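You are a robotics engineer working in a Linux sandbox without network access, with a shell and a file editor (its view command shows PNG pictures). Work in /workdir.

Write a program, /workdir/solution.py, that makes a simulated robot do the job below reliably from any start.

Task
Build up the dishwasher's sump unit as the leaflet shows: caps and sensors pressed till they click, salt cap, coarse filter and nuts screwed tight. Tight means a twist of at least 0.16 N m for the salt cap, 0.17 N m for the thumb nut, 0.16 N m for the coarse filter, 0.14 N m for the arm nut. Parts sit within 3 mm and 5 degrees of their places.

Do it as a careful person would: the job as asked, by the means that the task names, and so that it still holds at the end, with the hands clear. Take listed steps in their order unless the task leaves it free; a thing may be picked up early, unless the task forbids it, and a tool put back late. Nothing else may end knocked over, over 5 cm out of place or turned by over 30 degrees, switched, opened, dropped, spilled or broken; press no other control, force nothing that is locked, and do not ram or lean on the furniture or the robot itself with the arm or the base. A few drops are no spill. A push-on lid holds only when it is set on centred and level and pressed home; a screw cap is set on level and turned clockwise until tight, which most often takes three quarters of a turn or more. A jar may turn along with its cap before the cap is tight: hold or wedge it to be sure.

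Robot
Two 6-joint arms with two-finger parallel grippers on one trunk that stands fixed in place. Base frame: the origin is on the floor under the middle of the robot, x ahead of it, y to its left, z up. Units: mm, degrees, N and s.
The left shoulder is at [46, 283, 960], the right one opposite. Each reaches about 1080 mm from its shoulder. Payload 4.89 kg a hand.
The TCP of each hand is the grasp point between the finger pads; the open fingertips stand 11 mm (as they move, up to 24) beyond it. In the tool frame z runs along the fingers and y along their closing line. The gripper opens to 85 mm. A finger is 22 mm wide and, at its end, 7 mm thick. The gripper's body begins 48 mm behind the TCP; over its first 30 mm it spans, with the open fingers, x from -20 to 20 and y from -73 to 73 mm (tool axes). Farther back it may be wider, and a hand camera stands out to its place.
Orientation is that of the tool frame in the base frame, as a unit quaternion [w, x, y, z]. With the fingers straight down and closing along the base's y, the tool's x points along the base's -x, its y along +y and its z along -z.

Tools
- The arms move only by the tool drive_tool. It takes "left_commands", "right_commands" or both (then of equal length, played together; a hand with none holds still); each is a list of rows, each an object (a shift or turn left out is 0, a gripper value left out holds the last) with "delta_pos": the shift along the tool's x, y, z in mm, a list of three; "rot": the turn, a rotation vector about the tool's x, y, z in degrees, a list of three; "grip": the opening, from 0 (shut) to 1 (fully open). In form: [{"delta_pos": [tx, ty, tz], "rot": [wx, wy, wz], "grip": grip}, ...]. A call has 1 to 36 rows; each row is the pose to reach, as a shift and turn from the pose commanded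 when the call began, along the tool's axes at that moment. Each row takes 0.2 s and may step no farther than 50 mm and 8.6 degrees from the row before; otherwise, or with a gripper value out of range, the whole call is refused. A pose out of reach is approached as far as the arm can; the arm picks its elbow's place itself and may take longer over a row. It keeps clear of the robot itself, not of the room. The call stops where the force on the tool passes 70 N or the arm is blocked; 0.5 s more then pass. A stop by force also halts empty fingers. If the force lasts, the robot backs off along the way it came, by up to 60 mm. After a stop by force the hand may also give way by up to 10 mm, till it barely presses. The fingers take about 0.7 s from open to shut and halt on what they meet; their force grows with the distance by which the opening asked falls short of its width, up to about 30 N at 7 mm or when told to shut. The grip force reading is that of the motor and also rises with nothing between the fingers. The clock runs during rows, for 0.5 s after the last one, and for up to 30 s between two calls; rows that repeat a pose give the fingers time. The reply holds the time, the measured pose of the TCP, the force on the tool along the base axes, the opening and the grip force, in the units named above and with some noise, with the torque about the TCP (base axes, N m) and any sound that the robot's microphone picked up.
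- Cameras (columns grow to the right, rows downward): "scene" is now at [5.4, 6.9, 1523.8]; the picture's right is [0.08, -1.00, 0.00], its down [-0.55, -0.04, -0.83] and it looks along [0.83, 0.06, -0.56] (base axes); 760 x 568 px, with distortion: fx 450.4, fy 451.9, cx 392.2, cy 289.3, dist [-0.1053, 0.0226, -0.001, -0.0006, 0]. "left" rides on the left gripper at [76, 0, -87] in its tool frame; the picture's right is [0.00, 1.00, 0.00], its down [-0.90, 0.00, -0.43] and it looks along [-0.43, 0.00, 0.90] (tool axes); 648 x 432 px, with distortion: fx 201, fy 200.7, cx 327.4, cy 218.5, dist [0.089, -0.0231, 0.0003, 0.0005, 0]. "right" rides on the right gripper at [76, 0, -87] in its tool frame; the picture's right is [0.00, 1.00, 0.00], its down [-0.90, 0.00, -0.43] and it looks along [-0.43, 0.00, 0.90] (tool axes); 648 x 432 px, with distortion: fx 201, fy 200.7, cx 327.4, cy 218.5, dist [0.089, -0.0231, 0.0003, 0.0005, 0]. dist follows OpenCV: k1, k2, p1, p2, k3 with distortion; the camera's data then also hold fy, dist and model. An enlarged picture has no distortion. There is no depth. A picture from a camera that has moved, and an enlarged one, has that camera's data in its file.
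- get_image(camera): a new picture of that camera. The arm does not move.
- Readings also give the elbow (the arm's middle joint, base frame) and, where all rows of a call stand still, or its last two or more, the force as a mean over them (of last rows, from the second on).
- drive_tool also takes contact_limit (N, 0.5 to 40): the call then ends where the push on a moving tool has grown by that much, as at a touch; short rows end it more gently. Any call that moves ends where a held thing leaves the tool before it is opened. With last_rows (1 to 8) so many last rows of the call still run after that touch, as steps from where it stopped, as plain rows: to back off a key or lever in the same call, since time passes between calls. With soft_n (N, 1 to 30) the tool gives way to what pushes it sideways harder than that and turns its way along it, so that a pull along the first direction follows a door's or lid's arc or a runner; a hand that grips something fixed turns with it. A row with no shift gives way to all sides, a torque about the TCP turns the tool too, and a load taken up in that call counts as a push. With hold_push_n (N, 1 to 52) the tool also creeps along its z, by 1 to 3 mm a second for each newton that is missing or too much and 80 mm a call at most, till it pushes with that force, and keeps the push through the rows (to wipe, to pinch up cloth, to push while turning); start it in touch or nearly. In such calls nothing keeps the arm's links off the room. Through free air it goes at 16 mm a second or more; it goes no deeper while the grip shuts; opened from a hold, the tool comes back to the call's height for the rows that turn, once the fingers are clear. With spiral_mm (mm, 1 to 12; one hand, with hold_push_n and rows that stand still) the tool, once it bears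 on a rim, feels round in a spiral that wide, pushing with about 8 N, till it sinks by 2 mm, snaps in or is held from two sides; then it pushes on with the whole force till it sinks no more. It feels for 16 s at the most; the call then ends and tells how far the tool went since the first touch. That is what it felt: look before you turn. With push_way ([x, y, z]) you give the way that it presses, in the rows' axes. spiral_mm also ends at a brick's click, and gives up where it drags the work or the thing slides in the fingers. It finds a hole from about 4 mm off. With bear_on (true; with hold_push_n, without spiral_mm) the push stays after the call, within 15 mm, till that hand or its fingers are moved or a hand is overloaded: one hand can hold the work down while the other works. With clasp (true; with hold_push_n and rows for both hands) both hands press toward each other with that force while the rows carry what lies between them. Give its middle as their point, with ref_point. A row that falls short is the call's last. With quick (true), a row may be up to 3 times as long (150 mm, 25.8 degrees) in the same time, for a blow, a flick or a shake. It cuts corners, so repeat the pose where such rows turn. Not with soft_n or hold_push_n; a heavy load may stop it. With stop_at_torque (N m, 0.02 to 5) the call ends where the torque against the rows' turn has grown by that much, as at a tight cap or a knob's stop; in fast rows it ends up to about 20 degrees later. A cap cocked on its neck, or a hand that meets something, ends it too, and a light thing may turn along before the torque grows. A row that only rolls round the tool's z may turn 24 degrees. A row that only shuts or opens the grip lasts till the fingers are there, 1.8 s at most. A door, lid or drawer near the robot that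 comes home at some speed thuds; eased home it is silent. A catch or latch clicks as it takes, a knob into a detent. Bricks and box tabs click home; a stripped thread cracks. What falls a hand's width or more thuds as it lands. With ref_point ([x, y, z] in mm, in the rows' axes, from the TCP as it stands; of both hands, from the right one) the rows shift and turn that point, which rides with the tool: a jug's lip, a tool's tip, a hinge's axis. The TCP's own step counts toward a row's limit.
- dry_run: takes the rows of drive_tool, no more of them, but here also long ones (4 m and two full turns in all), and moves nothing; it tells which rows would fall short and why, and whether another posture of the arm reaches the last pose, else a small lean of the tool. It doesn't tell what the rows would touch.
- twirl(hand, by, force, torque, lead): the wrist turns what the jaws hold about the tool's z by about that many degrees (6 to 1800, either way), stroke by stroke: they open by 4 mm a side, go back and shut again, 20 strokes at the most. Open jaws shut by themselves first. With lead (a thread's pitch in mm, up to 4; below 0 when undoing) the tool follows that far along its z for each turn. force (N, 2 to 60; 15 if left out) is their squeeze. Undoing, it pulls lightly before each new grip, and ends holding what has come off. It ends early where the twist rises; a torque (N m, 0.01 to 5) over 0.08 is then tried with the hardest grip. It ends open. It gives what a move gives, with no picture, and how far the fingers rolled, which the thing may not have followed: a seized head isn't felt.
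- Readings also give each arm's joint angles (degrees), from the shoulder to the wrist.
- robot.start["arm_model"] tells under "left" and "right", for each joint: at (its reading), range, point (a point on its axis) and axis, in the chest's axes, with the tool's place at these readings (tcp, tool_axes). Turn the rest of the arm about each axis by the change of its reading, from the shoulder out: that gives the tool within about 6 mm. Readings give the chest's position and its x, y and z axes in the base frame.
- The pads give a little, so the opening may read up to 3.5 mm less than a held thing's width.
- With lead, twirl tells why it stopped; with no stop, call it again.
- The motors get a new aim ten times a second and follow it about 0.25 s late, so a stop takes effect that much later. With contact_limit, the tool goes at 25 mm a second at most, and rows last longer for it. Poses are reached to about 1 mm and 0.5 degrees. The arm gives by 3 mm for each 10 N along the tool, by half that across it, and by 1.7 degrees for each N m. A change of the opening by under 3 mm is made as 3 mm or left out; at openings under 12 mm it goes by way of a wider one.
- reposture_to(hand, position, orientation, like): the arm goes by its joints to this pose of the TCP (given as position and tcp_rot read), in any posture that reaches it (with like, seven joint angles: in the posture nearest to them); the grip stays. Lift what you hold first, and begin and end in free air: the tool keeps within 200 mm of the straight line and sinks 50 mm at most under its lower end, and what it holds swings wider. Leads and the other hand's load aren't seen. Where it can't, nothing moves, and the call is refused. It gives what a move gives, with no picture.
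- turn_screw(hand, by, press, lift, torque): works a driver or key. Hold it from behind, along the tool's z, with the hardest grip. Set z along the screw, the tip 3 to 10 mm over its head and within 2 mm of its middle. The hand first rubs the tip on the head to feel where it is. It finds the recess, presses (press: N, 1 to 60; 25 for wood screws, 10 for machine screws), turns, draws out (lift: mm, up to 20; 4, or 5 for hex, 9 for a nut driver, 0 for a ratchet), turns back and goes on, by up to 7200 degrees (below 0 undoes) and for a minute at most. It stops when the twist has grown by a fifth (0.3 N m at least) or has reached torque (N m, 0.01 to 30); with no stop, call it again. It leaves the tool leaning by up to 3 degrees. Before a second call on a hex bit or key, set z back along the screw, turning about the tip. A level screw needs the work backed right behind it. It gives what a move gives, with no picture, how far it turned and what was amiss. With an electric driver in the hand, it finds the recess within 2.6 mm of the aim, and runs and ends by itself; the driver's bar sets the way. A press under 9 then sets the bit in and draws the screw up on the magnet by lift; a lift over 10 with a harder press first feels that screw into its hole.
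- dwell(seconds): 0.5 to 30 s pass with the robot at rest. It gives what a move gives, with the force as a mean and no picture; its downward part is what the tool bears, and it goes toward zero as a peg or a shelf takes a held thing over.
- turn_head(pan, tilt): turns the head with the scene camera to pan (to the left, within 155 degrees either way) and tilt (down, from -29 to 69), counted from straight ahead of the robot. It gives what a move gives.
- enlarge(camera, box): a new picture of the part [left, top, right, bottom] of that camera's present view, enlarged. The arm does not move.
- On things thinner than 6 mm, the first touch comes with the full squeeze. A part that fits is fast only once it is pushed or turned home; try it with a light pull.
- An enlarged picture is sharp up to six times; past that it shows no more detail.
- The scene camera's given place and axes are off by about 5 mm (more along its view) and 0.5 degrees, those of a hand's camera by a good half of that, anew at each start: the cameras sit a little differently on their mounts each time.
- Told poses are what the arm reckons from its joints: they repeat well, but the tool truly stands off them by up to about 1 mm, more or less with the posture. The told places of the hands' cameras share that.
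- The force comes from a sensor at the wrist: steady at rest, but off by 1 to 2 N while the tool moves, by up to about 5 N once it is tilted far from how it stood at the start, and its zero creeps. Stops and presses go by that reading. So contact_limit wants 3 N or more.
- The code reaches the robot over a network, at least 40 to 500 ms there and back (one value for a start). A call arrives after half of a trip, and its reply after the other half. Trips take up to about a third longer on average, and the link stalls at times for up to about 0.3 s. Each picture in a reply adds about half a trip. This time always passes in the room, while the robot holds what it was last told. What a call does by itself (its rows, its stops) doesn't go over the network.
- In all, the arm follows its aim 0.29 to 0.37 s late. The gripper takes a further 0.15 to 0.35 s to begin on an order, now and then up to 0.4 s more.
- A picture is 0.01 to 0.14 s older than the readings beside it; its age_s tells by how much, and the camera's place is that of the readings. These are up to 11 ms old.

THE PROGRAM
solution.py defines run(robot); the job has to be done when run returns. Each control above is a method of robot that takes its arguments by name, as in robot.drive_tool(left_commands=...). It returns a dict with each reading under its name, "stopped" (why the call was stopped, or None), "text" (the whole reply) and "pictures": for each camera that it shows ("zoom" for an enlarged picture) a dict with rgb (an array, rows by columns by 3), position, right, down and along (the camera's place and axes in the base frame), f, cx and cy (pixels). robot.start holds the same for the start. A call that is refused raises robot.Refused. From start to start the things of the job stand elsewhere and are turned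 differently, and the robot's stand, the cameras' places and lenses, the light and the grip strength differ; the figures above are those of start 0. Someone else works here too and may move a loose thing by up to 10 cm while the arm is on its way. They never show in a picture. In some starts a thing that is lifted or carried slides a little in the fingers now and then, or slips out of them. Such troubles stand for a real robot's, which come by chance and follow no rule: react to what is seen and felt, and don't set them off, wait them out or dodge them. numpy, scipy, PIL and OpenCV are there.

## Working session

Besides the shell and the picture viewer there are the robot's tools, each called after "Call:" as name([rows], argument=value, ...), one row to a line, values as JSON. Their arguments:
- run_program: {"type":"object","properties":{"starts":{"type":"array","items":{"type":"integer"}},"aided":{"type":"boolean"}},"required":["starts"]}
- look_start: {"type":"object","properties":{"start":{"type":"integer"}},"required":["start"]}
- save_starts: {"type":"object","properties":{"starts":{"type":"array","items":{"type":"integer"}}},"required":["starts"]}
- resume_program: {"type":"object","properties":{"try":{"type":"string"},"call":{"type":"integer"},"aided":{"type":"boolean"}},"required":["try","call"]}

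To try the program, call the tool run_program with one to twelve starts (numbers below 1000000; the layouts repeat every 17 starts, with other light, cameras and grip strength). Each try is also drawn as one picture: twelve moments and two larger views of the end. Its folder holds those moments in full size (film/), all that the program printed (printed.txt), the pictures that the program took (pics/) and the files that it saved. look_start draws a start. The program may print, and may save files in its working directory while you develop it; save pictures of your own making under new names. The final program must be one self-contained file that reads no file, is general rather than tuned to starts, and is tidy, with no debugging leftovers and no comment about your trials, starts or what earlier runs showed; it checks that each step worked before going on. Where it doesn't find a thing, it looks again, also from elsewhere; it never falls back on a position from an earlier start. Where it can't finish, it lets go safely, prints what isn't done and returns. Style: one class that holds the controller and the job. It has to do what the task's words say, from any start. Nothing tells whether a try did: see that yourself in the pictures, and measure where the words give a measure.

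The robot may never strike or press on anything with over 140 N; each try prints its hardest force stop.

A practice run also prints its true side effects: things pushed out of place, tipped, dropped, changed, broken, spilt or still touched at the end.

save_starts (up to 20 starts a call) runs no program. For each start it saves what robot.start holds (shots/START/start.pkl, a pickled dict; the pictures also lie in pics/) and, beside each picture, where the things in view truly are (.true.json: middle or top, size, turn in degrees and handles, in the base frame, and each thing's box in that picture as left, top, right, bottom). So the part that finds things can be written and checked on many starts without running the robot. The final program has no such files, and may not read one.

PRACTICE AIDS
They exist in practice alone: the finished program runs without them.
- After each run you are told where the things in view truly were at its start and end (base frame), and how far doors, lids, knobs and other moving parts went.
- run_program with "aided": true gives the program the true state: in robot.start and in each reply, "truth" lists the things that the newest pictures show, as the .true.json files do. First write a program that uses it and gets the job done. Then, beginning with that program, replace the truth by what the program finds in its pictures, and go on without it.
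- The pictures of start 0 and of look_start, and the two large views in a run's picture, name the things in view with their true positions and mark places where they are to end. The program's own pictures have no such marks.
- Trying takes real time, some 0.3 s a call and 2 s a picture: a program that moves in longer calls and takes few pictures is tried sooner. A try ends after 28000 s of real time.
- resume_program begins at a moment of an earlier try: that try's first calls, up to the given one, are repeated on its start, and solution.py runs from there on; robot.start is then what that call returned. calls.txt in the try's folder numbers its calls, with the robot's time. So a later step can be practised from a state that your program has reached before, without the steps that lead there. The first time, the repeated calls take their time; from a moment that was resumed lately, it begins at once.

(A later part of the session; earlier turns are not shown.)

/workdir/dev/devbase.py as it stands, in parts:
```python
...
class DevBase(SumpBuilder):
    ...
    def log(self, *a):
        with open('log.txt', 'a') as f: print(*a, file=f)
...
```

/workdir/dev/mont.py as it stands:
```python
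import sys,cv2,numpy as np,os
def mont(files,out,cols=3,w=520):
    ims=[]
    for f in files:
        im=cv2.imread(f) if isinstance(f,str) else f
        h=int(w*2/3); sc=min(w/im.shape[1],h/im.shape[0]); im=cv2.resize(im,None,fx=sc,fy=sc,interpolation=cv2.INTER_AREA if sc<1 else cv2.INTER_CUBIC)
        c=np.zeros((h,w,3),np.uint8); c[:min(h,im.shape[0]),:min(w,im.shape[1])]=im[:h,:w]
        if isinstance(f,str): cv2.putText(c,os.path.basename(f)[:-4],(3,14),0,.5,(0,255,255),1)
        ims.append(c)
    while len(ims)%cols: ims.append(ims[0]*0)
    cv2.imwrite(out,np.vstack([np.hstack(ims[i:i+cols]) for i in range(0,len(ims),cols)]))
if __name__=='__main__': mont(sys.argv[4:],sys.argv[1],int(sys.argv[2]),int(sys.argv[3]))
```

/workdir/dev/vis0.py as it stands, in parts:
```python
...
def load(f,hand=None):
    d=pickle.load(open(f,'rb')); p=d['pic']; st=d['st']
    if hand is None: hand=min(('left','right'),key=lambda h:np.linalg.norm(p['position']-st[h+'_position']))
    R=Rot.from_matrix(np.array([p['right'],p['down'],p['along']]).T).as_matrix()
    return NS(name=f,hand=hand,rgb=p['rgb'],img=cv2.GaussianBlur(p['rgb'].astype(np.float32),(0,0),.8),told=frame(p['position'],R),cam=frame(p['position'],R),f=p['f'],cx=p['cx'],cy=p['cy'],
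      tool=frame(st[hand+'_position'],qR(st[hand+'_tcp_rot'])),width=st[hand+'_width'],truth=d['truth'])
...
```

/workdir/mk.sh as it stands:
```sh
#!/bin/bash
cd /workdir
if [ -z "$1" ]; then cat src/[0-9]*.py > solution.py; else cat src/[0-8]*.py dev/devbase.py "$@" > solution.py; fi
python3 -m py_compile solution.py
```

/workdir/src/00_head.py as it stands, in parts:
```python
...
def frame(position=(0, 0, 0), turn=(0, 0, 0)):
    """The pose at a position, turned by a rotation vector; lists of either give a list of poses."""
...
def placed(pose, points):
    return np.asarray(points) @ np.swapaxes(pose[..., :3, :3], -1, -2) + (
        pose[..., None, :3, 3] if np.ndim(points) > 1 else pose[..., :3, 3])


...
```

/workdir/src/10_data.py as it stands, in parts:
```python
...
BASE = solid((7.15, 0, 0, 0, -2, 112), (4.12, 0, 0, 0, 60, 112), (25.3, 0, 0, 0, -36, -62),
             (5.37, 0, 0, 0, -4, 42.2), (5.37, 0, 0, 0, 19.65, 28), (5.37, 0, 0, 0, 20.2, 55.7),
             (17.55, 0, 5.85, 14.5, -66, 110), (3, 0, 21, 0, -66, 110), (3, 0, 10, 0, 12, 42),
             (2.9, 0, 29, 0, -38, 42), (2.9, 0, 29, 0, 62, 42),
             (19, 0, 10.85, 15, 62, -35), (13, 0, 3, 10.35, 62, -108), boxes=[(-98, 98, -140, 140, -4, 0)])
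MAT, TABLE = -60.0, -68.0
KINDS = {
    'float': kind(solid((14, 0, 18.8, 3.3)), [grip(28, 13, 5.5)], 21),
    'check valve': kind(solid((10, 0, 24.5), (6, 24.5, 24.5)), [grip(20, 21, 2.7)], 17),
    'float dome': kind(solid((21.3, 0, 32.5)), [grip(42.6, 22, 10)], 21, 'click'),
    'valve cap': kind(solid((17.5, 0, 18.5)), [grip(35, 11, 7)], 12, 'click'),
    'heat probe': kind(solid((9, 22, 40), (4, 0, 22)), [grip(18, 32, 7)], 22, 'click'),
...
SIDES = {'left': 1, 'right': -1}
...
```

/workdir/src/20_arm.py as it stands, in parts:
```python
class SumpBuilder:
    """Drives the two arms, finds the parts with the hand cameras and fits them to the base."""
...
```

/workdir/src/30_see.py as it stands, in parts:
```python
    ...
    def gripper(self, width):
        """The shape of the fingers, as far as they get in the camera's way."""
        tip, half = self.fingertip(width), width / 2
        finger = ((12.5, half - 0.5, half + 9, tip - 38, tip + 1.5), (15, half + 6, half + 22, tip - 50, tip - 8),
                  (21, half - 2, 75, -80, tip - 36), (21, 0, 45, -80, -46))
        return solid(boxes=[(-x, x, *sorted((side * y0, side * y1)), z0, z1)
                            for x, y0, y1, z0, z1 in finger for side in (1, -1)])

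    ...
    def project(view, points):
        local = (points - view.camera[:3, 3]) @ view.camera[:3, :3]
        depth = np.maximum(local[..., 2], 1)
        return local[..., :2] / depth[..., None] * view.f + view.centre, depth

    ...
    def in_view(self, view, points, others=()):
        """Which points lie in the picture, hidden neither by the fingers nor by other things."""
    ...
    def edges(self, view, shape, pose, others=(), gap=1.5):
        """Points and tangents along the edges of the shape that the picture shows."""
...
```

```bash
cd /workdir && grep -E "cal |Trace|reach" runs/013_start0/log.txt runs/013_start9/log.txt | cut -c1-200; python3 - <<'EOF'
import pickle,glob,sys
sys.path.insert(0,'dev')
from mont import mont
fs=[f[:-4]+'.png' for f in sorted(glob.glob('runs/013_start9/v/*.pkl')) if pickle.load(open(f,'rb'))['tag']!='cal']
mont(fs,'/tmp/m.png',4,400); print(len(fs))
EOF
```

```text
runs/013_start0/log.txt:cal 0.8414779083329319 [879.88  -1.79 808.65] [0.01 0.   0.  ]
runs/013_start0/log.txt:cal 0.7835135847330988 [880.77   1.   807.59] [-0.04 -0.02 -0.04]
runs/013_start9/log.txt:cal 0.8598235923966779 [829.83 151.58 807.02] [0.17 0.16 0.02]
runs/013_start9/log.txt:cal 0.8695109982966377 [829.78 149.11 807.2 ] [ 0.22  0.02 -0.09]
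18
```

View /tmp/m.png

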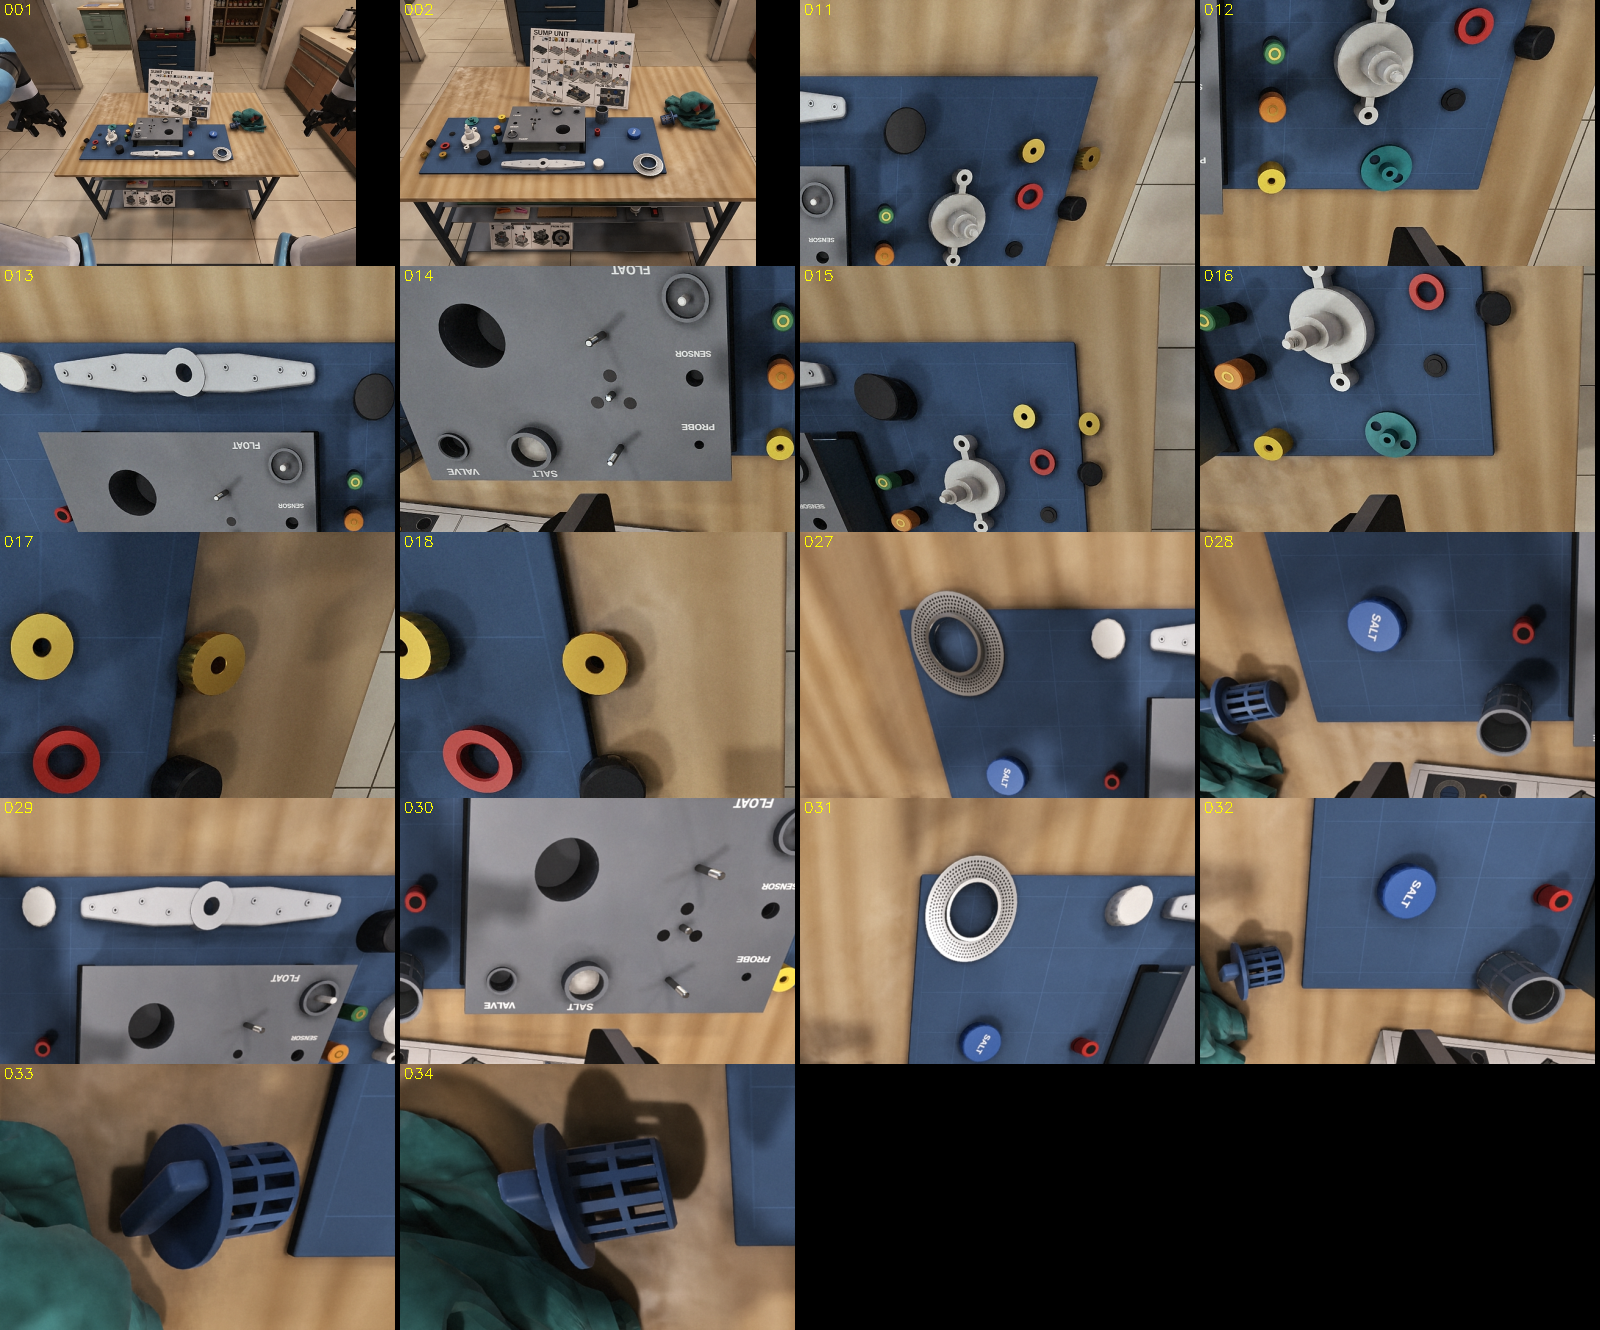

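```bash
cd /workdir && sed -i "/turn_head', pan=150/d" dev/exp3.py && ./mk.sh dev/exp3.py
```

```text
(no output)
```

Call:
run_program(starts=[1,2,4,5,6,10,13,16], aided=true)

```text
start 1: the program ran to its end; ended at 70 s after 55 calls; force stops 0; side effects: none; picture: runs/014_start1/film.png
truly, at the start (base frame, mm): check valve middle [937.0, -56.0, 760.0], turned -174.0 degrees; float middle [782.0, 337.0, 757.0], turned -90.0 degrees; diverter disc middle [700.0, 419.0, 755.0], turned -76.0 degrees; diverter cover middle [845.0, 425.0, 789.0], turned -90.0 degrees; fine filter middle [848.0, -47.0, 777.0], turned -111.0 degrees; steel screen middle [748.0, -191.0, 754.0], turned -157.0 degrees; bearing ring middle [952.0, 567.0, 749.0], turned 31.0 degrees; spray arm middle [725.0, 150.0, 756.0], turned -90.0 degrees; valve cap middle [721.0, -46.0, 757.0], turned -177.0 degrees; soil sensor middle [885.0, 335.0, 765.0], turned -90.0 degrees; heat probe middle [835.0, 335.0, 768.0], turned -90.0 degrees; float dome middle [720.0, 350.0, 764.0], turned -90.0 degrees; salt cap middle [876.0, -165.0, 758.0], turned -145.0 degrees; thumb nut middle [747.0, 574.0, 752.0], turned -5.0 degrees; thumb nut middle [841.0, 554.0, 755.0], turned -146.0 degrees; coarse filter middle [973.0, -139.0, 778.0], turned 124.0 degrees
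truly, at the end (base frame, mm): check valve middle [937.0, -56.0, 760.0], turned -174.0 degrees; float middle [782.0, 337.0, 757.0], turned -90.0 degrees; diverter disc middle [700.0, 419.0, 755.0], turned -76.0 degrees; diverter cover middle [845.0, 425.0, 789.0], turned -90.0 degrees; fine filter middle [848.0, -47.0, 777.0], turned -111.0 degrees; steel screen middle [748.0, -191.0, 754.0], turned -157.0 degrees; bearing ring middle [952.0, 567.0, 749.0], turned 31.0 degrees; spray arm middle [725.0, 150.0, 756.0], turned -90.0 degrees; valve cap middle [721.0, -46.0, 757.0], turned -177.0 degrees; soil sensor middle [885.0, 335.0, 765.0], turned -90.0 degrees; heat probe middle [835.0, 335.0, 768.0], turned -90.0 degrees; float dome middle [720.0, 350.0, 764.0], turned -90.0 degrees; salt cap middle [876.0, -165.0, 758.0], turned -145.0 degrees; thumb nut middle [747.0, 574.0, 752.0], turned -5.0 degrees; thumb nut middle [841.0, 554.0, 755.0], turned -146.0 degrees; coarse filter middle [973.0, -139.0, 778.0], turned 124.0 degrees

start 2: the program ran to its end; ended at 70 s after 55 calls; force stops 0; side effects: none; picture: runs/014_start2/film.png
truly, at the start (base frame, mm): check valve middle [821.0, -212.0, 760.0], turned 147.0 degrees; float middle [732.0, 187.0, 757.0], turned -90.0 degrees; diverter disc middle [678.0, 285.0, 755.0], turned -90.0 degrees; diverter cover middle [795.0, 275.0, 789.0], turned -90.0 degrees; fine filter middle [750.0, -200.0, 777.0], turned -90.0 degrees; steel screen middle [652.0, -319.0, 754.0], turned 11.0 degrees; bearing ring middle [835.0, 417.0, 749.0], turned 45.0 degrees; spray arm middle [675.0, 0.0, 756.0], turned -90.0 degrees; valve cap middle [684.0, -175.0, 757.0], turned -95.0 degrees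; soil sensor middle [835.0, 185.0, 765.0], turned -90.0 degrees; heat probe middle [764.0, 175.0, 757.0], turned 172.0 degrees; float dome middle [907.0, 275.0, 764.0], turned 74.0 degrees; salt cap middle [787.0, -372.0, 758.0], turned -144.0 degrees; thumb nut middle [886.0, 385.0, 755.0], turned -32.0 degrees; thumb nut middle [778.0, 403.0, 755.0], turned 136.0 degrees; coarse filter middle [900.0, -301.0, 778.0], turned 58.0 degrees
truly, at the end (base frame, mm): check valve middle [821.0, -212.0, 760.0], turned 147.0 degrees; float middle [732.0, 187.0, 757.0], turned -90.0 degrees; diverter disc middle [678.0, 285.0, 755.0], turned -90.0 degrees; diverter cover middle [795.0, 275.0, 789.0], turned -90.0 degrees; fine filter middle [750.0, -200.0, 777.0], turned -90.0 degrees; steel screen middle [652.0, -319.0, 754.0], turned 11.0 degrees; bearing ring middle [835.0, 417.0, 749.0], turned 45.0 degrees; spray arm middle [675.0, 0.0, 756.0], turned -90.0 degrees; valve cap middle [684.0, -175.0, 757.0], turned -95.0 degrees; soil sensor middle [835.0, 185.0, 765.0], turned -90.0 degrees; heat probe middle [764.0, 175.0, 757.0], turned 172.0 degrees; float dome middle [907.0, 275.0, 764.0], turned 74.0 degrees; salt cap middle [787.0, -372.0, 758.0], turned -144.0 degrees; thumb nut middle [886.0, 385.0, 755.0], turned -32.0 degrees; thumb nut middle [778.0, 403.0, 755.0], turned 136.0 degrees; coarse filter middle [900.0, -301.0, 778.0], turned 58.0 degrees

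start 4: the program ran to its end; ended at 81 s after 55 calls; force stops 0; side effects: none; picture: runs/014_start4/film.png
truly, at the start (base frame, mm): check valve middle [696.0, -235.0, 760.0], turned -4.0 degrees; float middle [732.0, 137.0, 757.0], turned -90.0 degrees; diverter disc middle [650.0, 227.0, 755.0], turned -104.0 degrees; diverter cover middle [795.0, 225.0, 789.0], turned -90.0 degrees; fine filter middle [750.0, -250.0, 777.0], turned -90.0 degrees; steel screen middle [658.0, -389.0, 754.0], turned 174.0 degrees; bearing ring middle [726.0, 317.0, 752.0], turned 105.0 degrees; spray arm middle [675.0, -50.0, 756.0], turned -90.0 degrees; valve cap middle [907.0, -257.0, 757.0], turned -144.0 degrees; soil sensor middle [835.0, 135.0, 765.0], turned -90.0 degrees; heat probe middle [787.0, 116.0, 757.0], turned 140.0 degrees; float dome middle [670.0, 150.0, 764.0], turned -90.0 degrees; salt cap middle [861.0, -467.0, 756.0], turned -105.0 degrees; thumb nut middle [852.0, 296.0, 755.0], turned 67.0 degrees; thumb nut middle [900.0, 329.0, 755.0], turned 52.0 degrees; coarse filter middle [850.0, -331.0, 778.0], turned 178.0 degrees
truly, at the end (base frame, mm): check valve middle [696.0, -235.0, 760.0], turned -4.0 degrees; float middle [732.0, 137.0, 757.0], turned -90.0 degrees; diverter disc middle [650.0, 227.0, 755.0], turned -104.0 degrees; diverter cover middle [795.0, 225.0, 789.0], turned -90.0 degrees; fine filter middle [750.0, -250.0, 777.0], turned -90.0 degrees; steel screen middle [658.0, -389.0, 754.0], turned 174.0 degrees; bearing ring middle [726.0, 317.0, 752.0], turned 105.0 degrees; spray arm middle [675.0, -50.0, 756.0], turned -90.0 degrees; valve cap middle [907.0, -257.0, 757.0], turned -144.0 degrees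; soil sensor middle [835.0, 135.0, 765.0], turned -90.0 degrees; heat probe middle [787.0, 116.0, 757.0], turned 140.0 degrees; float dome middle [670.0, 150.0, 764.0], turned -90.0 degrees; salt cap middle [861.0, -467.0, 756.0], turned -105.0 degrees; thumb nut middle [852.0, 296.0, 755.0], turned 67.0 degrees; thumb nut middle [900.0, 329.0, 755.0], turned 52.0 degrees; coarse filter middle [850.0, -331.0, 778.0], turned 178.0 degrees

start 5: the program ran to its end; ended at 68 s after 59 calls; force stops 0; side effects: none; picture: runs/014_start5/film.png
truly, at the start (base frame, mm): check valve middle [887.0, -152.0, 760.0], turned 167.0 degrees; float middle [732.0, 237.0, 757.0], turned -90.0 degrees; diverter disc middle [678.0, 335.0, 755.0], turned -90.0 degrees; diverter cover middle [933.0, 322.0, 789.0], turned 125.0 degrees; fine filter middle [771.0, -149.0, 777.0], turned -124.0 degrees; steel screen middle [686.0, -270.0, 754.0], turned 96.0 degrees; bearing ring middle [653.0, 463.0, 750.0], turned 115.0 degrees; spray arm middle [675.0, 50.0, 756.0], turned -90.0 degrees; valve cap middle [940.0, -123.0, 756.0], turned 1.0 degrees; soil sensor middle [835.0, 235.0, 765.0], turned -90.0 degrees; heat probe middle [785.0, 235.0, 768.0], turned -90.0 degrees; float dome middle [670.0, 250.0, 764.0], turned -90.0 degrees; salt cap middle [911.0, -308.0, 758.0], turned 151.0 degrees; thumb nut middle [815.0, 470.0, 750.0], turned 140.0 degrees; thumb nut middle [725.0, 410.0, 755.0], turned -90.0 degrees; coarse filter middle [893.0, -220.0, 778.0], turned -94.0 degrees
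truly, at the end (base frame, mm): check valve middle [887.0, -152.0, 760.0], turned 167.0 degrees; float middle [732.0, 237.0, 757.0], turned -90.0 degrees; diverter disc middle [678.0, 335.0, 755.0], turned -90.0 degrees; diverter cover middle [933.0, 322.0, 789.0], turned 125.0 degrees; fine filter middle [771.0, -149.0, 777.0], turned -124.0 degrees; steel screen middle [686.0, -270.0, 754.0], turned 96.0 degrees; bearing ring middle [653.0, 463.0, 750.0], turned 115.0 degrees; spray arm middle [675.0, 50.0, 756.0], turned -90.0 degrees; valve cap middle [940.0, -123.0, 756.0], turned 1.0 degrees; soil sensor middle [835.0, 235.0, 765.0], turned -90.0 degrees; heat probe middle [785.0, 235.0, 768.0], turned -90.0 degrees; float dome middle [670.0, 250.0, 764.0], turned -90.0 degrees; salt cap middle [911.0, -308.0, 758.0], turned 151.0 degrees; thumb nut middle [815.0, 470.0, 750.0], turned 140.0 degrees; thumb nut middle [725.0, 410.0, 755.0], turned -90.0 degrees; coarse filter middle [893.0, -220.0, 778.0], turned -94.0 degrees

start 6: the program ran to its end; ended at 69 s after 55 calls; force stops 0; side effects: none; picture: runs/014_start6/film.png
truly, at the start (base frame, mm): check valve middle [876.0, -69.0, 760.0], turned 17.0 degrees; float middle [883.0, 291.0, 757.0], turned -74.0 degrees; diverter disc middle [652.0, 320.0, 755.0], turned -127.0 degrees; diverter cover middle [878.0, 372.0, 789.0], turned -105.0 degrees; fine filter middle [750.0, -100.0, 777.0], turned -90.0 degrees; steel screen middle [698.0, -237.0, 754.0], turned 51.0 degrees; bearing ring middle [840.0, 516.0, 750.0], turned -122.0 degrees; spray arm middle [675.0, 100.0, 756.0], turned -90.0 degrees; valve cap middle [670.0, -123.0, 757.0], turned -23.0 degrees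; soil sensor middle [835.0, 285.0, 765.0], turned -90.0 degrees; heat probe middle [785.0, 285.0, 768.0], turned -90.0 degrees; float dome middle [745.0, 406.0, 764.0], turned -68.0 degrees; salt cap middle [931.0, -187.0, 758.0], turned 148.0 degrees; thumb nut middle [780.0, 530.0, 752.0], turned 0.0 degrees; thumb nut middle [725.0, 460.0, 755.0], turned -90.0 degrees; coarse filter middle [876.0, -274.0, 778.0], turned -146.0 degrees
truly, at the end (base frame, mm): check valve middle [876.0, -69.0, 760.0], turned 17.0 degrees; float middle [883.0, 291.0, 757.0], turned -74.0 degrees; diverter disc middle [652.0, 320.0, 755.0], turned -127.0 degrees; diverter cover middle [837.0, 417.0, 789.0], turned -117.0 degrees; fine filter middle [750.0, -100.0, 777.0], turned -90.0 degrees; steel screen middle [698.0, -237.0, 754.0], turned 51.0 degrees; bearing ring middle [840.0, 516.0, 750.0], turned -122.0 degrees; spray arm middle [675.0, 100.0, 756.0], turned -90.0 degrees; valve cap middle [670.0, -123.0, 757.0], turned -23.0 degrees; soil sensor middle [835.0, 285.0, 765.0], turned -90.0 degrees; heat probe middle [785.0, 285.0, 768.0], turned -90.0 degrees; float dome middle [745.0, 406.0, 764.0], turned -68.0 degrees; salt cap middle [931.0, -187.0, 758.0], turned 149.0 degrees; thumb nut middle [780.0, 530.0, 752.0], turned 0.0 degrees; thumb nut middle [725.0, 460.0, 755.0], turned -90.0 degrees; coarse filter middle [876.0, -274.0, 778.0], turned -146.0 degrees

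start 10: the program ran to its end; ended at 91 s after 67 calls; force stops 0; side effects: none; picture: runs/014_start10/film.png
truly, at the start (base frame, mm): check valve middle [894.0, -118.0, 760.0], turned -149.0 degrees; float middle [732.0, 287.0, 757.0], turned -90.0 degrees; diverter disc middle [914.0, 443.0, 755.0], turned -57.0 degrees; diverter cover middle [795.0, 375.0, 789.0], turned -90.0 degrees; fine filter middle [750.0, -100.0, 777.0], turned -90.0 degrees; steel screen middle [661.0, -254.0, 754.0], turned -128.0 degrees; bearing ring middle [761.0, 514.0, 751.0], turned 110.0 degrees; spray arm middle [675.0, 100.0, 756.0], turned -90.0 degrees; valve cap middle [675.0, -85.0, 757.0], turned -90.0 degrees; soil sensor middle [835.0, 285.0, 765.0], turned -90.0 degrees; heat probe middle [765.0, 282.0, 757.0], turned -19.0 degrees; float dome middle [638.0, 320.0, 763.0], turned 130.0 degrees; salt cap middle [858.0, -317.0, 756.0], turned -140.0 degrees; thumb nut middle [673.0, 448.0, 755.0], turned -128.0 degrees; thumb nut middle [882.0, 517.0, 751.0], turned -174.0 degrees; coarse filter middle [825.0, -170.0, 778.0], turned -90.0 degrees
truly, at the end (base frame, mm): check valve middle [894.0, -118.0, 760.0], turned -149.0 degrees; float middle [732.0, 287.0, 757.0], turned -90.0 degrees; diverter disc middle [914.0, 443.0, 755.0], turned -57.0 degrees; diverter cover middle [795.0, 375.0, 789.0], turned -90.0 degrees; fine filter middle [750.0, -100.0, 777.0], turned -90.0 degrees; steel screen middle [661.0, -254.0, 754.0], turned -128.0 degrees; bearing ring middle [761.0, 514.0, 751.0], turned 110.0 degrees; spray arm middle [675.0, 100.0, 756.0], turned -90.0 degrees; valve cap middle [675.0, -85.0, 757.0], turned -90.0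 degrees; soil sensor middle [835.0, 285.0, 765.0], turned -90.0 degrees; heat probe middle [765.0, 282.0, 757.0], turned -19.0 degrees; float dome middle [638.0, 320.0, 763.0], turned 130.0 degrees; salt cap middle [858.0, -317.0, 756.0], turned -140.0 degrees; thumb nut middle [673.0, 448.0, 755.0], turned -128.0 degrees; thumb nut middle [882.0, 517.0, 751.0], turned -174.0 degrees; coarse filter middle [825.0, -170.0, 778.0], turned -90.0 degrees

start 13: the program ran to its end; ended at 54 s after 51 calls; force stops 0; side effects: none; picture: runs/014_start13/film.png
truly, at the start (base frame, mm): check valve middle [852.0, -185.0, 760.0], turned 54.0 degrees; float middle [732.0, 187.0, 757.0], turned -90.0 degrees; diverter disc middle [643.0, 269.0, 755.0], turned 76.0 degrees; diverter cover middle [795.0, 275.0, 789.0], turned -90.0 degrees; fine filter middle [716.0, -184.0, 777.0], turned 7.0 degrees; steel screen middle [890.0, -408.0, 754.0], turned -87.0 degrees; bearing ring middle [799.0, 369.0, 752.0], turned 153.0 degrees; spray arm middle [675.0, 0.0, 756.0], turned -90.0 degrees; valve cap middle [932.0, -172.0, 757.0], turned -179.0 degrees; soil sensor middle [835.0, 185.0, 765.0], turned -90.0 degrees; heat probe middle [785.0, 185.0, 768.0], turned -90.0 degrees; float dome middle [904.0, 297.0, 764.0], turned -158.0 degrees; salt cap middle [905.0, -267.0, 758.0], turned 127.0 degrees; thumb nut middle [915.0, 352.0, 755.0], turned 93.0 degrees; thumb nut middle [919.0, 409.0, 755.0], turned 165.0 degrees; coarse filter middle [678.0, -298.0, 778.0], turned 16.0 degrees
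truly, at the end (base frame, mm): check valve middle [852.0, -185.0, 760.0], turned 54.0 degrees; float middle [732.0, 187.0, 757.0], turned -90.0 degrees; diverter disc middle [643.0, 269.0, 755.0], turned 76.0 degrees; diverter cover middle [795.0, 275.0, 789.0], turned -90.0 degrees; fine filter middle [716.0, -184.0, 777.0], turned 7.0 degrees; steel screen middle [890.0, -408.0, 754.0], turned -87.0 degrees; bearing ring middle [799.0, 369.0, 752.0], turned 153.0 degrees; spray arm middle [675.0, 0.0, 756.0], turned -90.0 degrees; valve cap middle [932.0, -172.0, 757.0], turned -179.0 degrees; soil sensor middle [835.0, 185.0, 765.0], turned -90.0 degrees; heat probe middle [785.0, 185.0, 768.0], turned -90.0 degrees; float dome middle [904.0, 297.0, 764.0], turned -158.0 degrees; salt cap middle [905.0, -267.0, 758.0], turned 127.0 degrees; thumb nut middle [915.0, 352.0, 755.0], turned 93.0 degrees; thumb nut middle [919.0, 409.0, 755.0], turned 165.0 degrees; coarse filter middle [678.0, -298.0, 778.0], turned 16.0 degrees

start 16: the program ran to its end; ended at 75 s after 51 calls; force stops 0; side effects: none; picture: runs/014_start16/film.png
truly, at the start (base frame, mm): check valve middle [992.0, -38.0, 760.0], turned 120.0 degrees; float middle [832.0, 337.0, 757.0], turned -90.0 degrees; diverter disc middle [836.0, 411.0, 755.0], turned -161.0 degrees; diverter cover middle [950.0, 439.0, 789.0], turned -114.0 degrees; fine filter middle [850.0, -50.0, 777.0], turned -90.0 degrees; steel screen middle [820.0, -218.0, 754.0], turned -9.0 degrees; bearing ring middle [934.0, 537.0, 752.0], turned 82.0 degrees; spray arm middle [775.0, 150.0, 756.0], turned -90.0 degrees; valve cap middle [775.0, -35.0, 757.0], turned -90.0 degrees; soil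 sensor middle [935.0, 335.0, 765.0], turned -90.0 degrees; heat probe middle [885.0, 335.0, 768.0], turned -90.0 degrees; float dome middle [754.0, 361.0, 764.0], turned 139.0 degrees; salt cap middle [953.0, -237.0, 758.0], turned -55.0 degrees; thumb nut middle [801.0, 575.0, 752.0], turned 4.0 degrees; thumb nut middle [825.0, 510.0, 755.0], turned -90.0 degrees; coarse filter middle [962.0, -136.0, 778.0], turned -172.0 degrees
truly, at the end (base frame, mm): check valve middle [992.0, -38.0, 760.0], turned 120.0 degrees; float middle [832.0, 337.0, 757.0], turned -90.0 degrees; diverter disc middle [836.0, 411.0, 755.0], turned -161.0 degrees; diverter cover middle [950.0, 439.0, 789.0], turned -114.0 degrees; fine filter middle [850.0, -50.0, 777.0], turned -90.0 degrees; steel screen middle [820.0, -218.0, 754.0], turned -9.0 degrees; bearing ring middle [934.0, 537.0, 752.0], turned 82.0 degrees; spray arm middle [775.0, 150.0, 756.0], turned -90.0 degrees; valve cap middle [775.0, -35.0, 757.0], turned -90.0 degrees; soil sensor middle [935.0, 335.0, 765.0], turned -90.0 degrees; heat probe middle [885.0, 335.0, 768.0], turned -90.0 degrees; float dome middle [754.0, 361.0, 764.0], turned 139.0 degrees; salt cap middle [953.0, -237.0, 758.0], turned -55.0 degrees; thumb nut middle [801.0, 575.0, 752.0], turned 4.0 degrees; thumb nut middle [825.0, 510.0, 755.0], turned -90.0 degrees; coarse filter middle [962.0, -136.0, 778.0], turned -172.0 degrees
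```

```bash
cd /workdir; grep -E "cal |Trace|reach" runs/014_start*/log.txt | cut -c1-200; df -h /workdir | tail -1; du -sh runs
```

```text
runs/014_start1/log.txt:cal 0.8798076548054526 [880.88 149.36 810.4 ] [ 0.06 -0.07  0.19]
runs/014_start1/log.txt:cal 0.3976603725000595 [881.63 149.42 810.  ] [-0.13 -0.6   0.44]
runs/014_start10/log.txt:cal 0.8498369009026325 [829.61 101.72 807.25] [0.1  0.26 0.16]
runs/014_start10/log.txt:cal 0.882297373647811 [830.01  98.63 806.96] [0.   0.04 0.09]
runs/014_start13/log.txt:cal 0.8208039903627651 [831.36   2.06 808.41] [ 0.04  0.01 -0.02]
runs/014_start13/log.txt:cal 0.8548936652070251 [829.09  -0.01 806.17] [ 0.11  0.04 -0.05]
runs/014_start16/log.txt:cal 0.8538845398532886 [930.39 149.31 808.19] [-0.05  0.03  0.03]
runs/014_start16/log.txt:cal 0.8426672701982376 [930.47 150.26 806.3 ] [-0.09  0.04  0.  ]
runs/014_start2/log.txt:cal 0.8605088079608365 [831.38   0.68 808.14] [0.19 0.   0.09]
runs/014_start2/log.txt:cal 0.8649252786556079 [827.46   0.57 806.89] [0.13 0.07 0.16]
runs/014_start4/log.txt:cal 0.8540897119922208 [830.85 -49.8  807.97] [0.05 0.04 0.13]
runs/014_start4/log.txt:cal 0.8760217635818074 [829.25 -49.32 806.18] [-0.07 -0.07  0.06]
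runs/014_start5/log.txt:cal 0.8533914752556329 [830.38  49.   808.33] [ 0.07  0.06 -0.1 ]
runs/014_start5/log.txt:cal 0.878591040544922 [829.34  51.66 806.41] [0.07 0.03 0.01]
runs/014_start6/log.txt:cal 0.8548064967497018 [829.1  100.65 807.98] [0.04 0.13 0.06]
runs/014_start6/log.txt:cal 0.8783707325143468 [829.88  99.6  807.64] [0.07 0.11 0.16]
/dev/vda        252G  2.4G   79G   3% /
960M	runs
```

```bash
cd /workdir && cat > dev/data.py <<'EOF'
import sys,pickle,glob,os,time
sys.path.insert(0,'/workdir')
import numpy as np, cv2
np.set_printoptions(suppress=True,precision=2,linewidth=200)
G={}
exec(compile(''.join(open(f).read() for f in sorted(glob.glob('/workdir/src/[0-8]*.py'))),'/workdir/_all.py','exec'),G)
open('/workdir/_all.py','w').write(''.join(open(f).read() for f in sorted(glob.glob('/workdir/src/[0-8]*.py'))))
globals().update({k:v for k,v in G.items() if not k.startswith('__')})
from mont import mont
def load(run,tag=None,ns=None):
    out=[]
    for f in sorted(glob.glob(f'/workdir/runs/{run}/v/[0-9]*.pkl')):
        d=pickle.load(open(f,'rb'))
        if (tag is None or d.get('tag','').startswith(tag)) and (ns is None or d['n'] in ns):
            v=SimpleNamespace(**d); v.rgb=cv2.imread(f[:-4]+'.png')[:,:,::-1].copy(); v.image=cv2.GaussianBlur(v.rgb.astype(np.float32),(0,0),.8); v.maps=None
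            if not hasattr(v,'fingers'): v.fingers=[(B.gripper(v.width),v.tool)]; v.source=v.hand
            out.append(v)
    return out
def builder():
    b=SumpBuilder(SimpleNamespace(start=pickle.load(open('/workdir/shots/0/start.pkl','rb')))); return b
B=builder()
def overlay(view, items, scale=1.0):
    im = cv2.resize(view.rgb[:, :, ::-1], None, fx=scale, fy=scale, interpolation=cv2.INTER_CUBIC)
    for shape, pose, *others in items:
        for u in B.project(view, B.edges(view, shape, pose, *others)[0])[0]:
            cv2.circle(im, tuple((((u + .5) * scale - .5) * 16).astype(int)), 14, (255, 0, 255), -1, cv2.LINE_AA, 4)
    return im
RUNS=sorted(os.path.basename(r) for r in glob.glob('/workdir/runs/01[34]_*'))
EOF
cd dev && python3 - <<'EOF'
from data import *
V=[v for v in load('014_start1','cal') if v.source=='right']
mont([overlay(v,[(BASE,v.base)]) for v in V],'/tmp/m.png',4,400)
EOF
```

```text
(no output)
```

View /tmp/m.png

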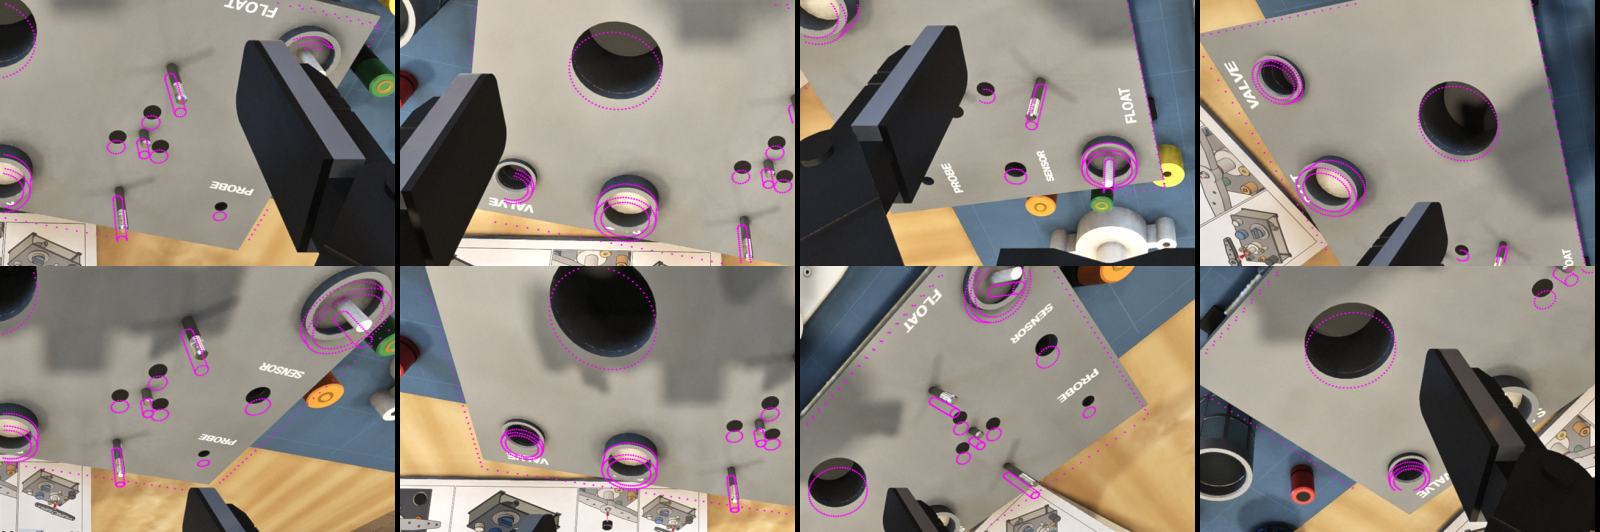

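```bash
cd /workdir/dev && cat > col.py <<'EOF'
from data import *
import collections
def body(shape):
    r,z0,z1,b,_,_=shape.tubes[0]; a=np.radians(np.arange(0,360,30)); rr=(r+b)/2 if b else .62*r
    return np.array([(rr*np.cos(t+i),rr*np.sin(t+i),z0+(z1-z0)*s) for t in a for i,s in enumerate((.35,.8))])
def feat(rgb):
    l=np.log(rgb+8.); return np.stack([l[...,0]-l[...,1],l[...,2]-l[...,1],l.mean(-1)],-1)
S=collections.defaultdict(list)
for run in RUNS:
    T=pickle.load(open(f'../runs/{run}/truth.pkl','rb')); V=load(run,'survey'); base=V[0].base
    for h in SIDES:
        W=[v for v in V if v.source==h]; ref=[];pl=[]
        for v in W:
            g=placed(base,np.array([(x,y,MAT) for x in np.arange(-190,110,10) for y in np.arange(-380,381,10)]))
            g=g[B.in_view(v,g,[(BASE,base)])]; u=B.project(v,g)[0].astype(int); ref+=list(feat(v.image[u[:,1],u[:,0]]))
            g=placed(base,np.array([(x,y,0) for x in np.arange(-90,91,10) for y in np.arange(-130,131,10)]))
            g=g[B.in_view(v,g)]; u=B.project(v,g)[0].astype(int); pl+=list(feat(v.image[u[:,1],u[:,0]]))
        ref=np.median(ref,0); pl=np.median(pl,0); print(run,h,'mat',ref,'plate',pl,'diff',ref-pl)
        S['mat'].append(np.r_[ref-pl,ref-ref,0,0,0])
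        for t in T:
            if t['name'] in KINDS and t['tilt']<3:
                sh=KINDS[t['name']].shape; p=frame((*t['centre'][:2],base[2,3]+MAT)); c=[]
                for v in W:
                    g=placed(p,body(sh))
                    if B.in_view(v,g,[(BASE,base)]).all(): u=B.project(v,g)[0].astype(int); c+=list(feat(v.image[u[:,1],u[:,0]]))
                if c: c=np.array(c); S[t['name']].append(np.r_[np.median(c,0)-pl,np.median(c,0)-ref,c.std(0)])
for n,s in S.items():
    s=np.array(s); print(f'{n:15s}',len(s),'vs plate',s[:,:3].mean(0),s[:,:3].std(0),'vs mat',s[:,3:6].mean(0),s[:,3:6].std(0),'within',s[:,6:].mean(0))
EOF
python3 col.py
```

```text
013_start0 left mat [-0.19  0.23  4.52] plate [ 0.04 -0.01  5.03] diff [-0.23  0.24 -0.51]
013_start0 right mat [-0.23  0.26  4.56] plate [0.01 0.03 4.87] diff [-0.23  0.23 -0.31]
013_start9 left mat [-0.26  0.27  4.33] plate [-0.02  0.03  4.84] diff [-0.24  0.24 -0.5 ]
013_start9 right mat [-0.22  0.27  4.44] plate [0.01 0.03 4.92] diff [-0.24  0.24 -0.47]
014_start1 left mat [-0.15  0.13  4.67] plate [ 0.08 -0.09  5.2 ] diff [-0.23  0.22 -0.53]
014_start1 right mat [-0.19  0.15  4.73] plate [ 0.03 -0.08  5.09] diff [-0.23  0.23 -0.36]
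014_start10 left mat [-0.16  0.1   4.51] plate [ 0.07 -0.14  4.95] diff [-0.23  0.23 -0.44]
014_start10 right mat [-0.29  0.17  4.5 ] plate [-0.05 -0.06  4.89] diff [-0.24  0.23 -0.39]
014_start13 left mat [-0.14  0.13  4.7 ] plate [ 0.08 -0.08  5.21] diff [-0.22  0.21 -0.51]
014_start13 right mat [-0.07  0.11  4.88] plate [ 0.15 -0.12  5.16] diff [-0.22  0.23 -0.28]
014_start16 left mat [-0.17  0.16  4.74] plate [ 0.06 -0.06  5.18] diff [-0.23  0.23 -0.44]
014_start16 right mat [-0.13  0.15  4.75] plate [ 0.1  -0.07  5.01] diff [-0.23  0.22 -0.26]
014_start2 left mat [-0.11  0.11  4.46] plate [ 0.12 -0.12  4.89] diff [-0.23  0.23 -0.43]
014_start2 right mat [-0.16  0.12  4.51] plate [ 0.07 -0.11  4.87] diff [-0.24  0.23 -0.36]
014_start4 left mat [-0.16  0.19  4.36] plate [ 0.08 -0.05  4.84] diff [-0.23  0.24 -0.48]
014_start4 right mat [-0.17  0.19  4.35] plate [ 0.07 -0.05  4.69] diff [-0.24  0.24 -0.34]
014_start5 left mat [-0.11  0.11  4.38] plate [ 0.14 -0.11  4.82] diff [-0.24  0.23 -0.44]
014_start5 right mat [-0.14  0.16  4.43] plate [ 0.11 -0.08  4.81] diff [-0.25  0.24 -0.39]
014_start6 left mat [-0.19  0.25  4.48] plate [0.05 0.   4.97] diff [-0.25  0.24 -0.48]
014_start6 right mat [-0.14  0.22  4.52] plate [ 0.1  -0.01  4.92] diff [-0.23  0.23 -0.4 ]
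mat             20 vs plate [-0.23  0.23 -0.42] [0.01 0.01 0.08] vs mat [0. 0. 0.] [0. 0. 0.] within [0. 0. 0.]
float           12 vs plate [ 0.03 -0.79  0.17] [0.05 0.09 0.06] vs mat [ 0.26 -1.02  0.62] [0.06 0.09 0.09] within [0.06 0.1  0.38]
diverter disc   9 vs plate [-0.57  0.01 -0.33] [0.06 0.01 0.09] vs mat [-0.33 -0.23  0.14] [0.06 0.02 0.1 ] within [0.16 0.07 0.37]
diverter cover  10 vs plate [ 0.   -0.02  0.26] [0.02 0.03 0.08] vs mat [ 0.23 -0.25  0.73] [0.02 0.04 0.07] within [0.02 0.03 0.18]
spray arm       20 vs plate [-0.03  0.02  0.43] [0.03 0.03 0.07] vs mat [ 0.2  -0.21  0.85] [0.03 0.03 0.09] within [0.   0.   0.02]
valve cap       12 vs plate [-0.02 -0.    0.42] [0.04 0.04 0.1 ] vs mat [ 0.21 -0.23  0.8 ] [0.05 0.04 0.14] within [0.02 0.02 0.21]
soil sensor     13 vs plate [ 0.42 -0.74 -0.18] [0.04 0.03 0.09] vs mat [ 0.65 -0.98  0.27] [0.04 0.04 0.06] within [0.11 0.1  0.36]
float dome      9 vs plate [ 0.03 -0.02 -0.84] [0.01 0.01 0.17] vs mat [ 0.27 -0.25 -0.36] [0.01 0.01 0.18] within [0.04 0.04 0.36]
thumb nut       13 vs plate [ 0.08 -0.63  0.02] [0.05 0.08 0.25] vs mat [ 0.31 -0.86  0.5 ] [0.05 0.08 0.25] within [0.08 0.11 0.35]
check valve     12 vs plate [ 0.89 -0.06 -0.99] [0.08 0.02 0.2 ] vs mat [ 1.12 -0.29 -0.62] [0.08 0.03 0.18] within [0.35 0.08 0.46]
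fine filter     10 vs plate [-0.04  0.04 -0.73] [0.02 0.03 0.11] vs mat [ 0.2  -0.19 -0.37] [0.02 0.03 0.11] within [0.07 0.08 0.55]
steel screen    10 vs plate [ 0.01 -0.04  0.1 ] [0.02 0.02 0.08] vs mat [ 0.24 -0.27  0.46] [0.03 0.02 0.07] within [0.04 0.04 0.33]
salt cap        8 vs plate [-0.26  0.33  0.04] [0.05 0.06 0.1 ] vs mat [-0.03  0.1   0.4 ] [0.05 0.05 0.07] within [0.1  0.1  0.21]
coarse filter   9 vs plate [-0.24  0.27 -0.13] [0.04 0.03 0.09] vs mat [-0.    0.04  0.21] [0.03 0.03 0.08] within [0.08 0.1  0.38]
bearing ring    4 vs plate [ 0.85 -0.08 -0.32] [0.11 0.02 0.12] vs mat [ 1.08 -0.31  0.16] [0.11 0.02 0.14] within [0.15 0.03 0.3 ]
heat probe      12 vs plate [-0.4  -0.43 -0.48] [0.1  0.04 0.51] vs mat [-0.16 -0.66 -0.06] [0.1  0.04 0.54] within [0.18 0.1  0.45]
```

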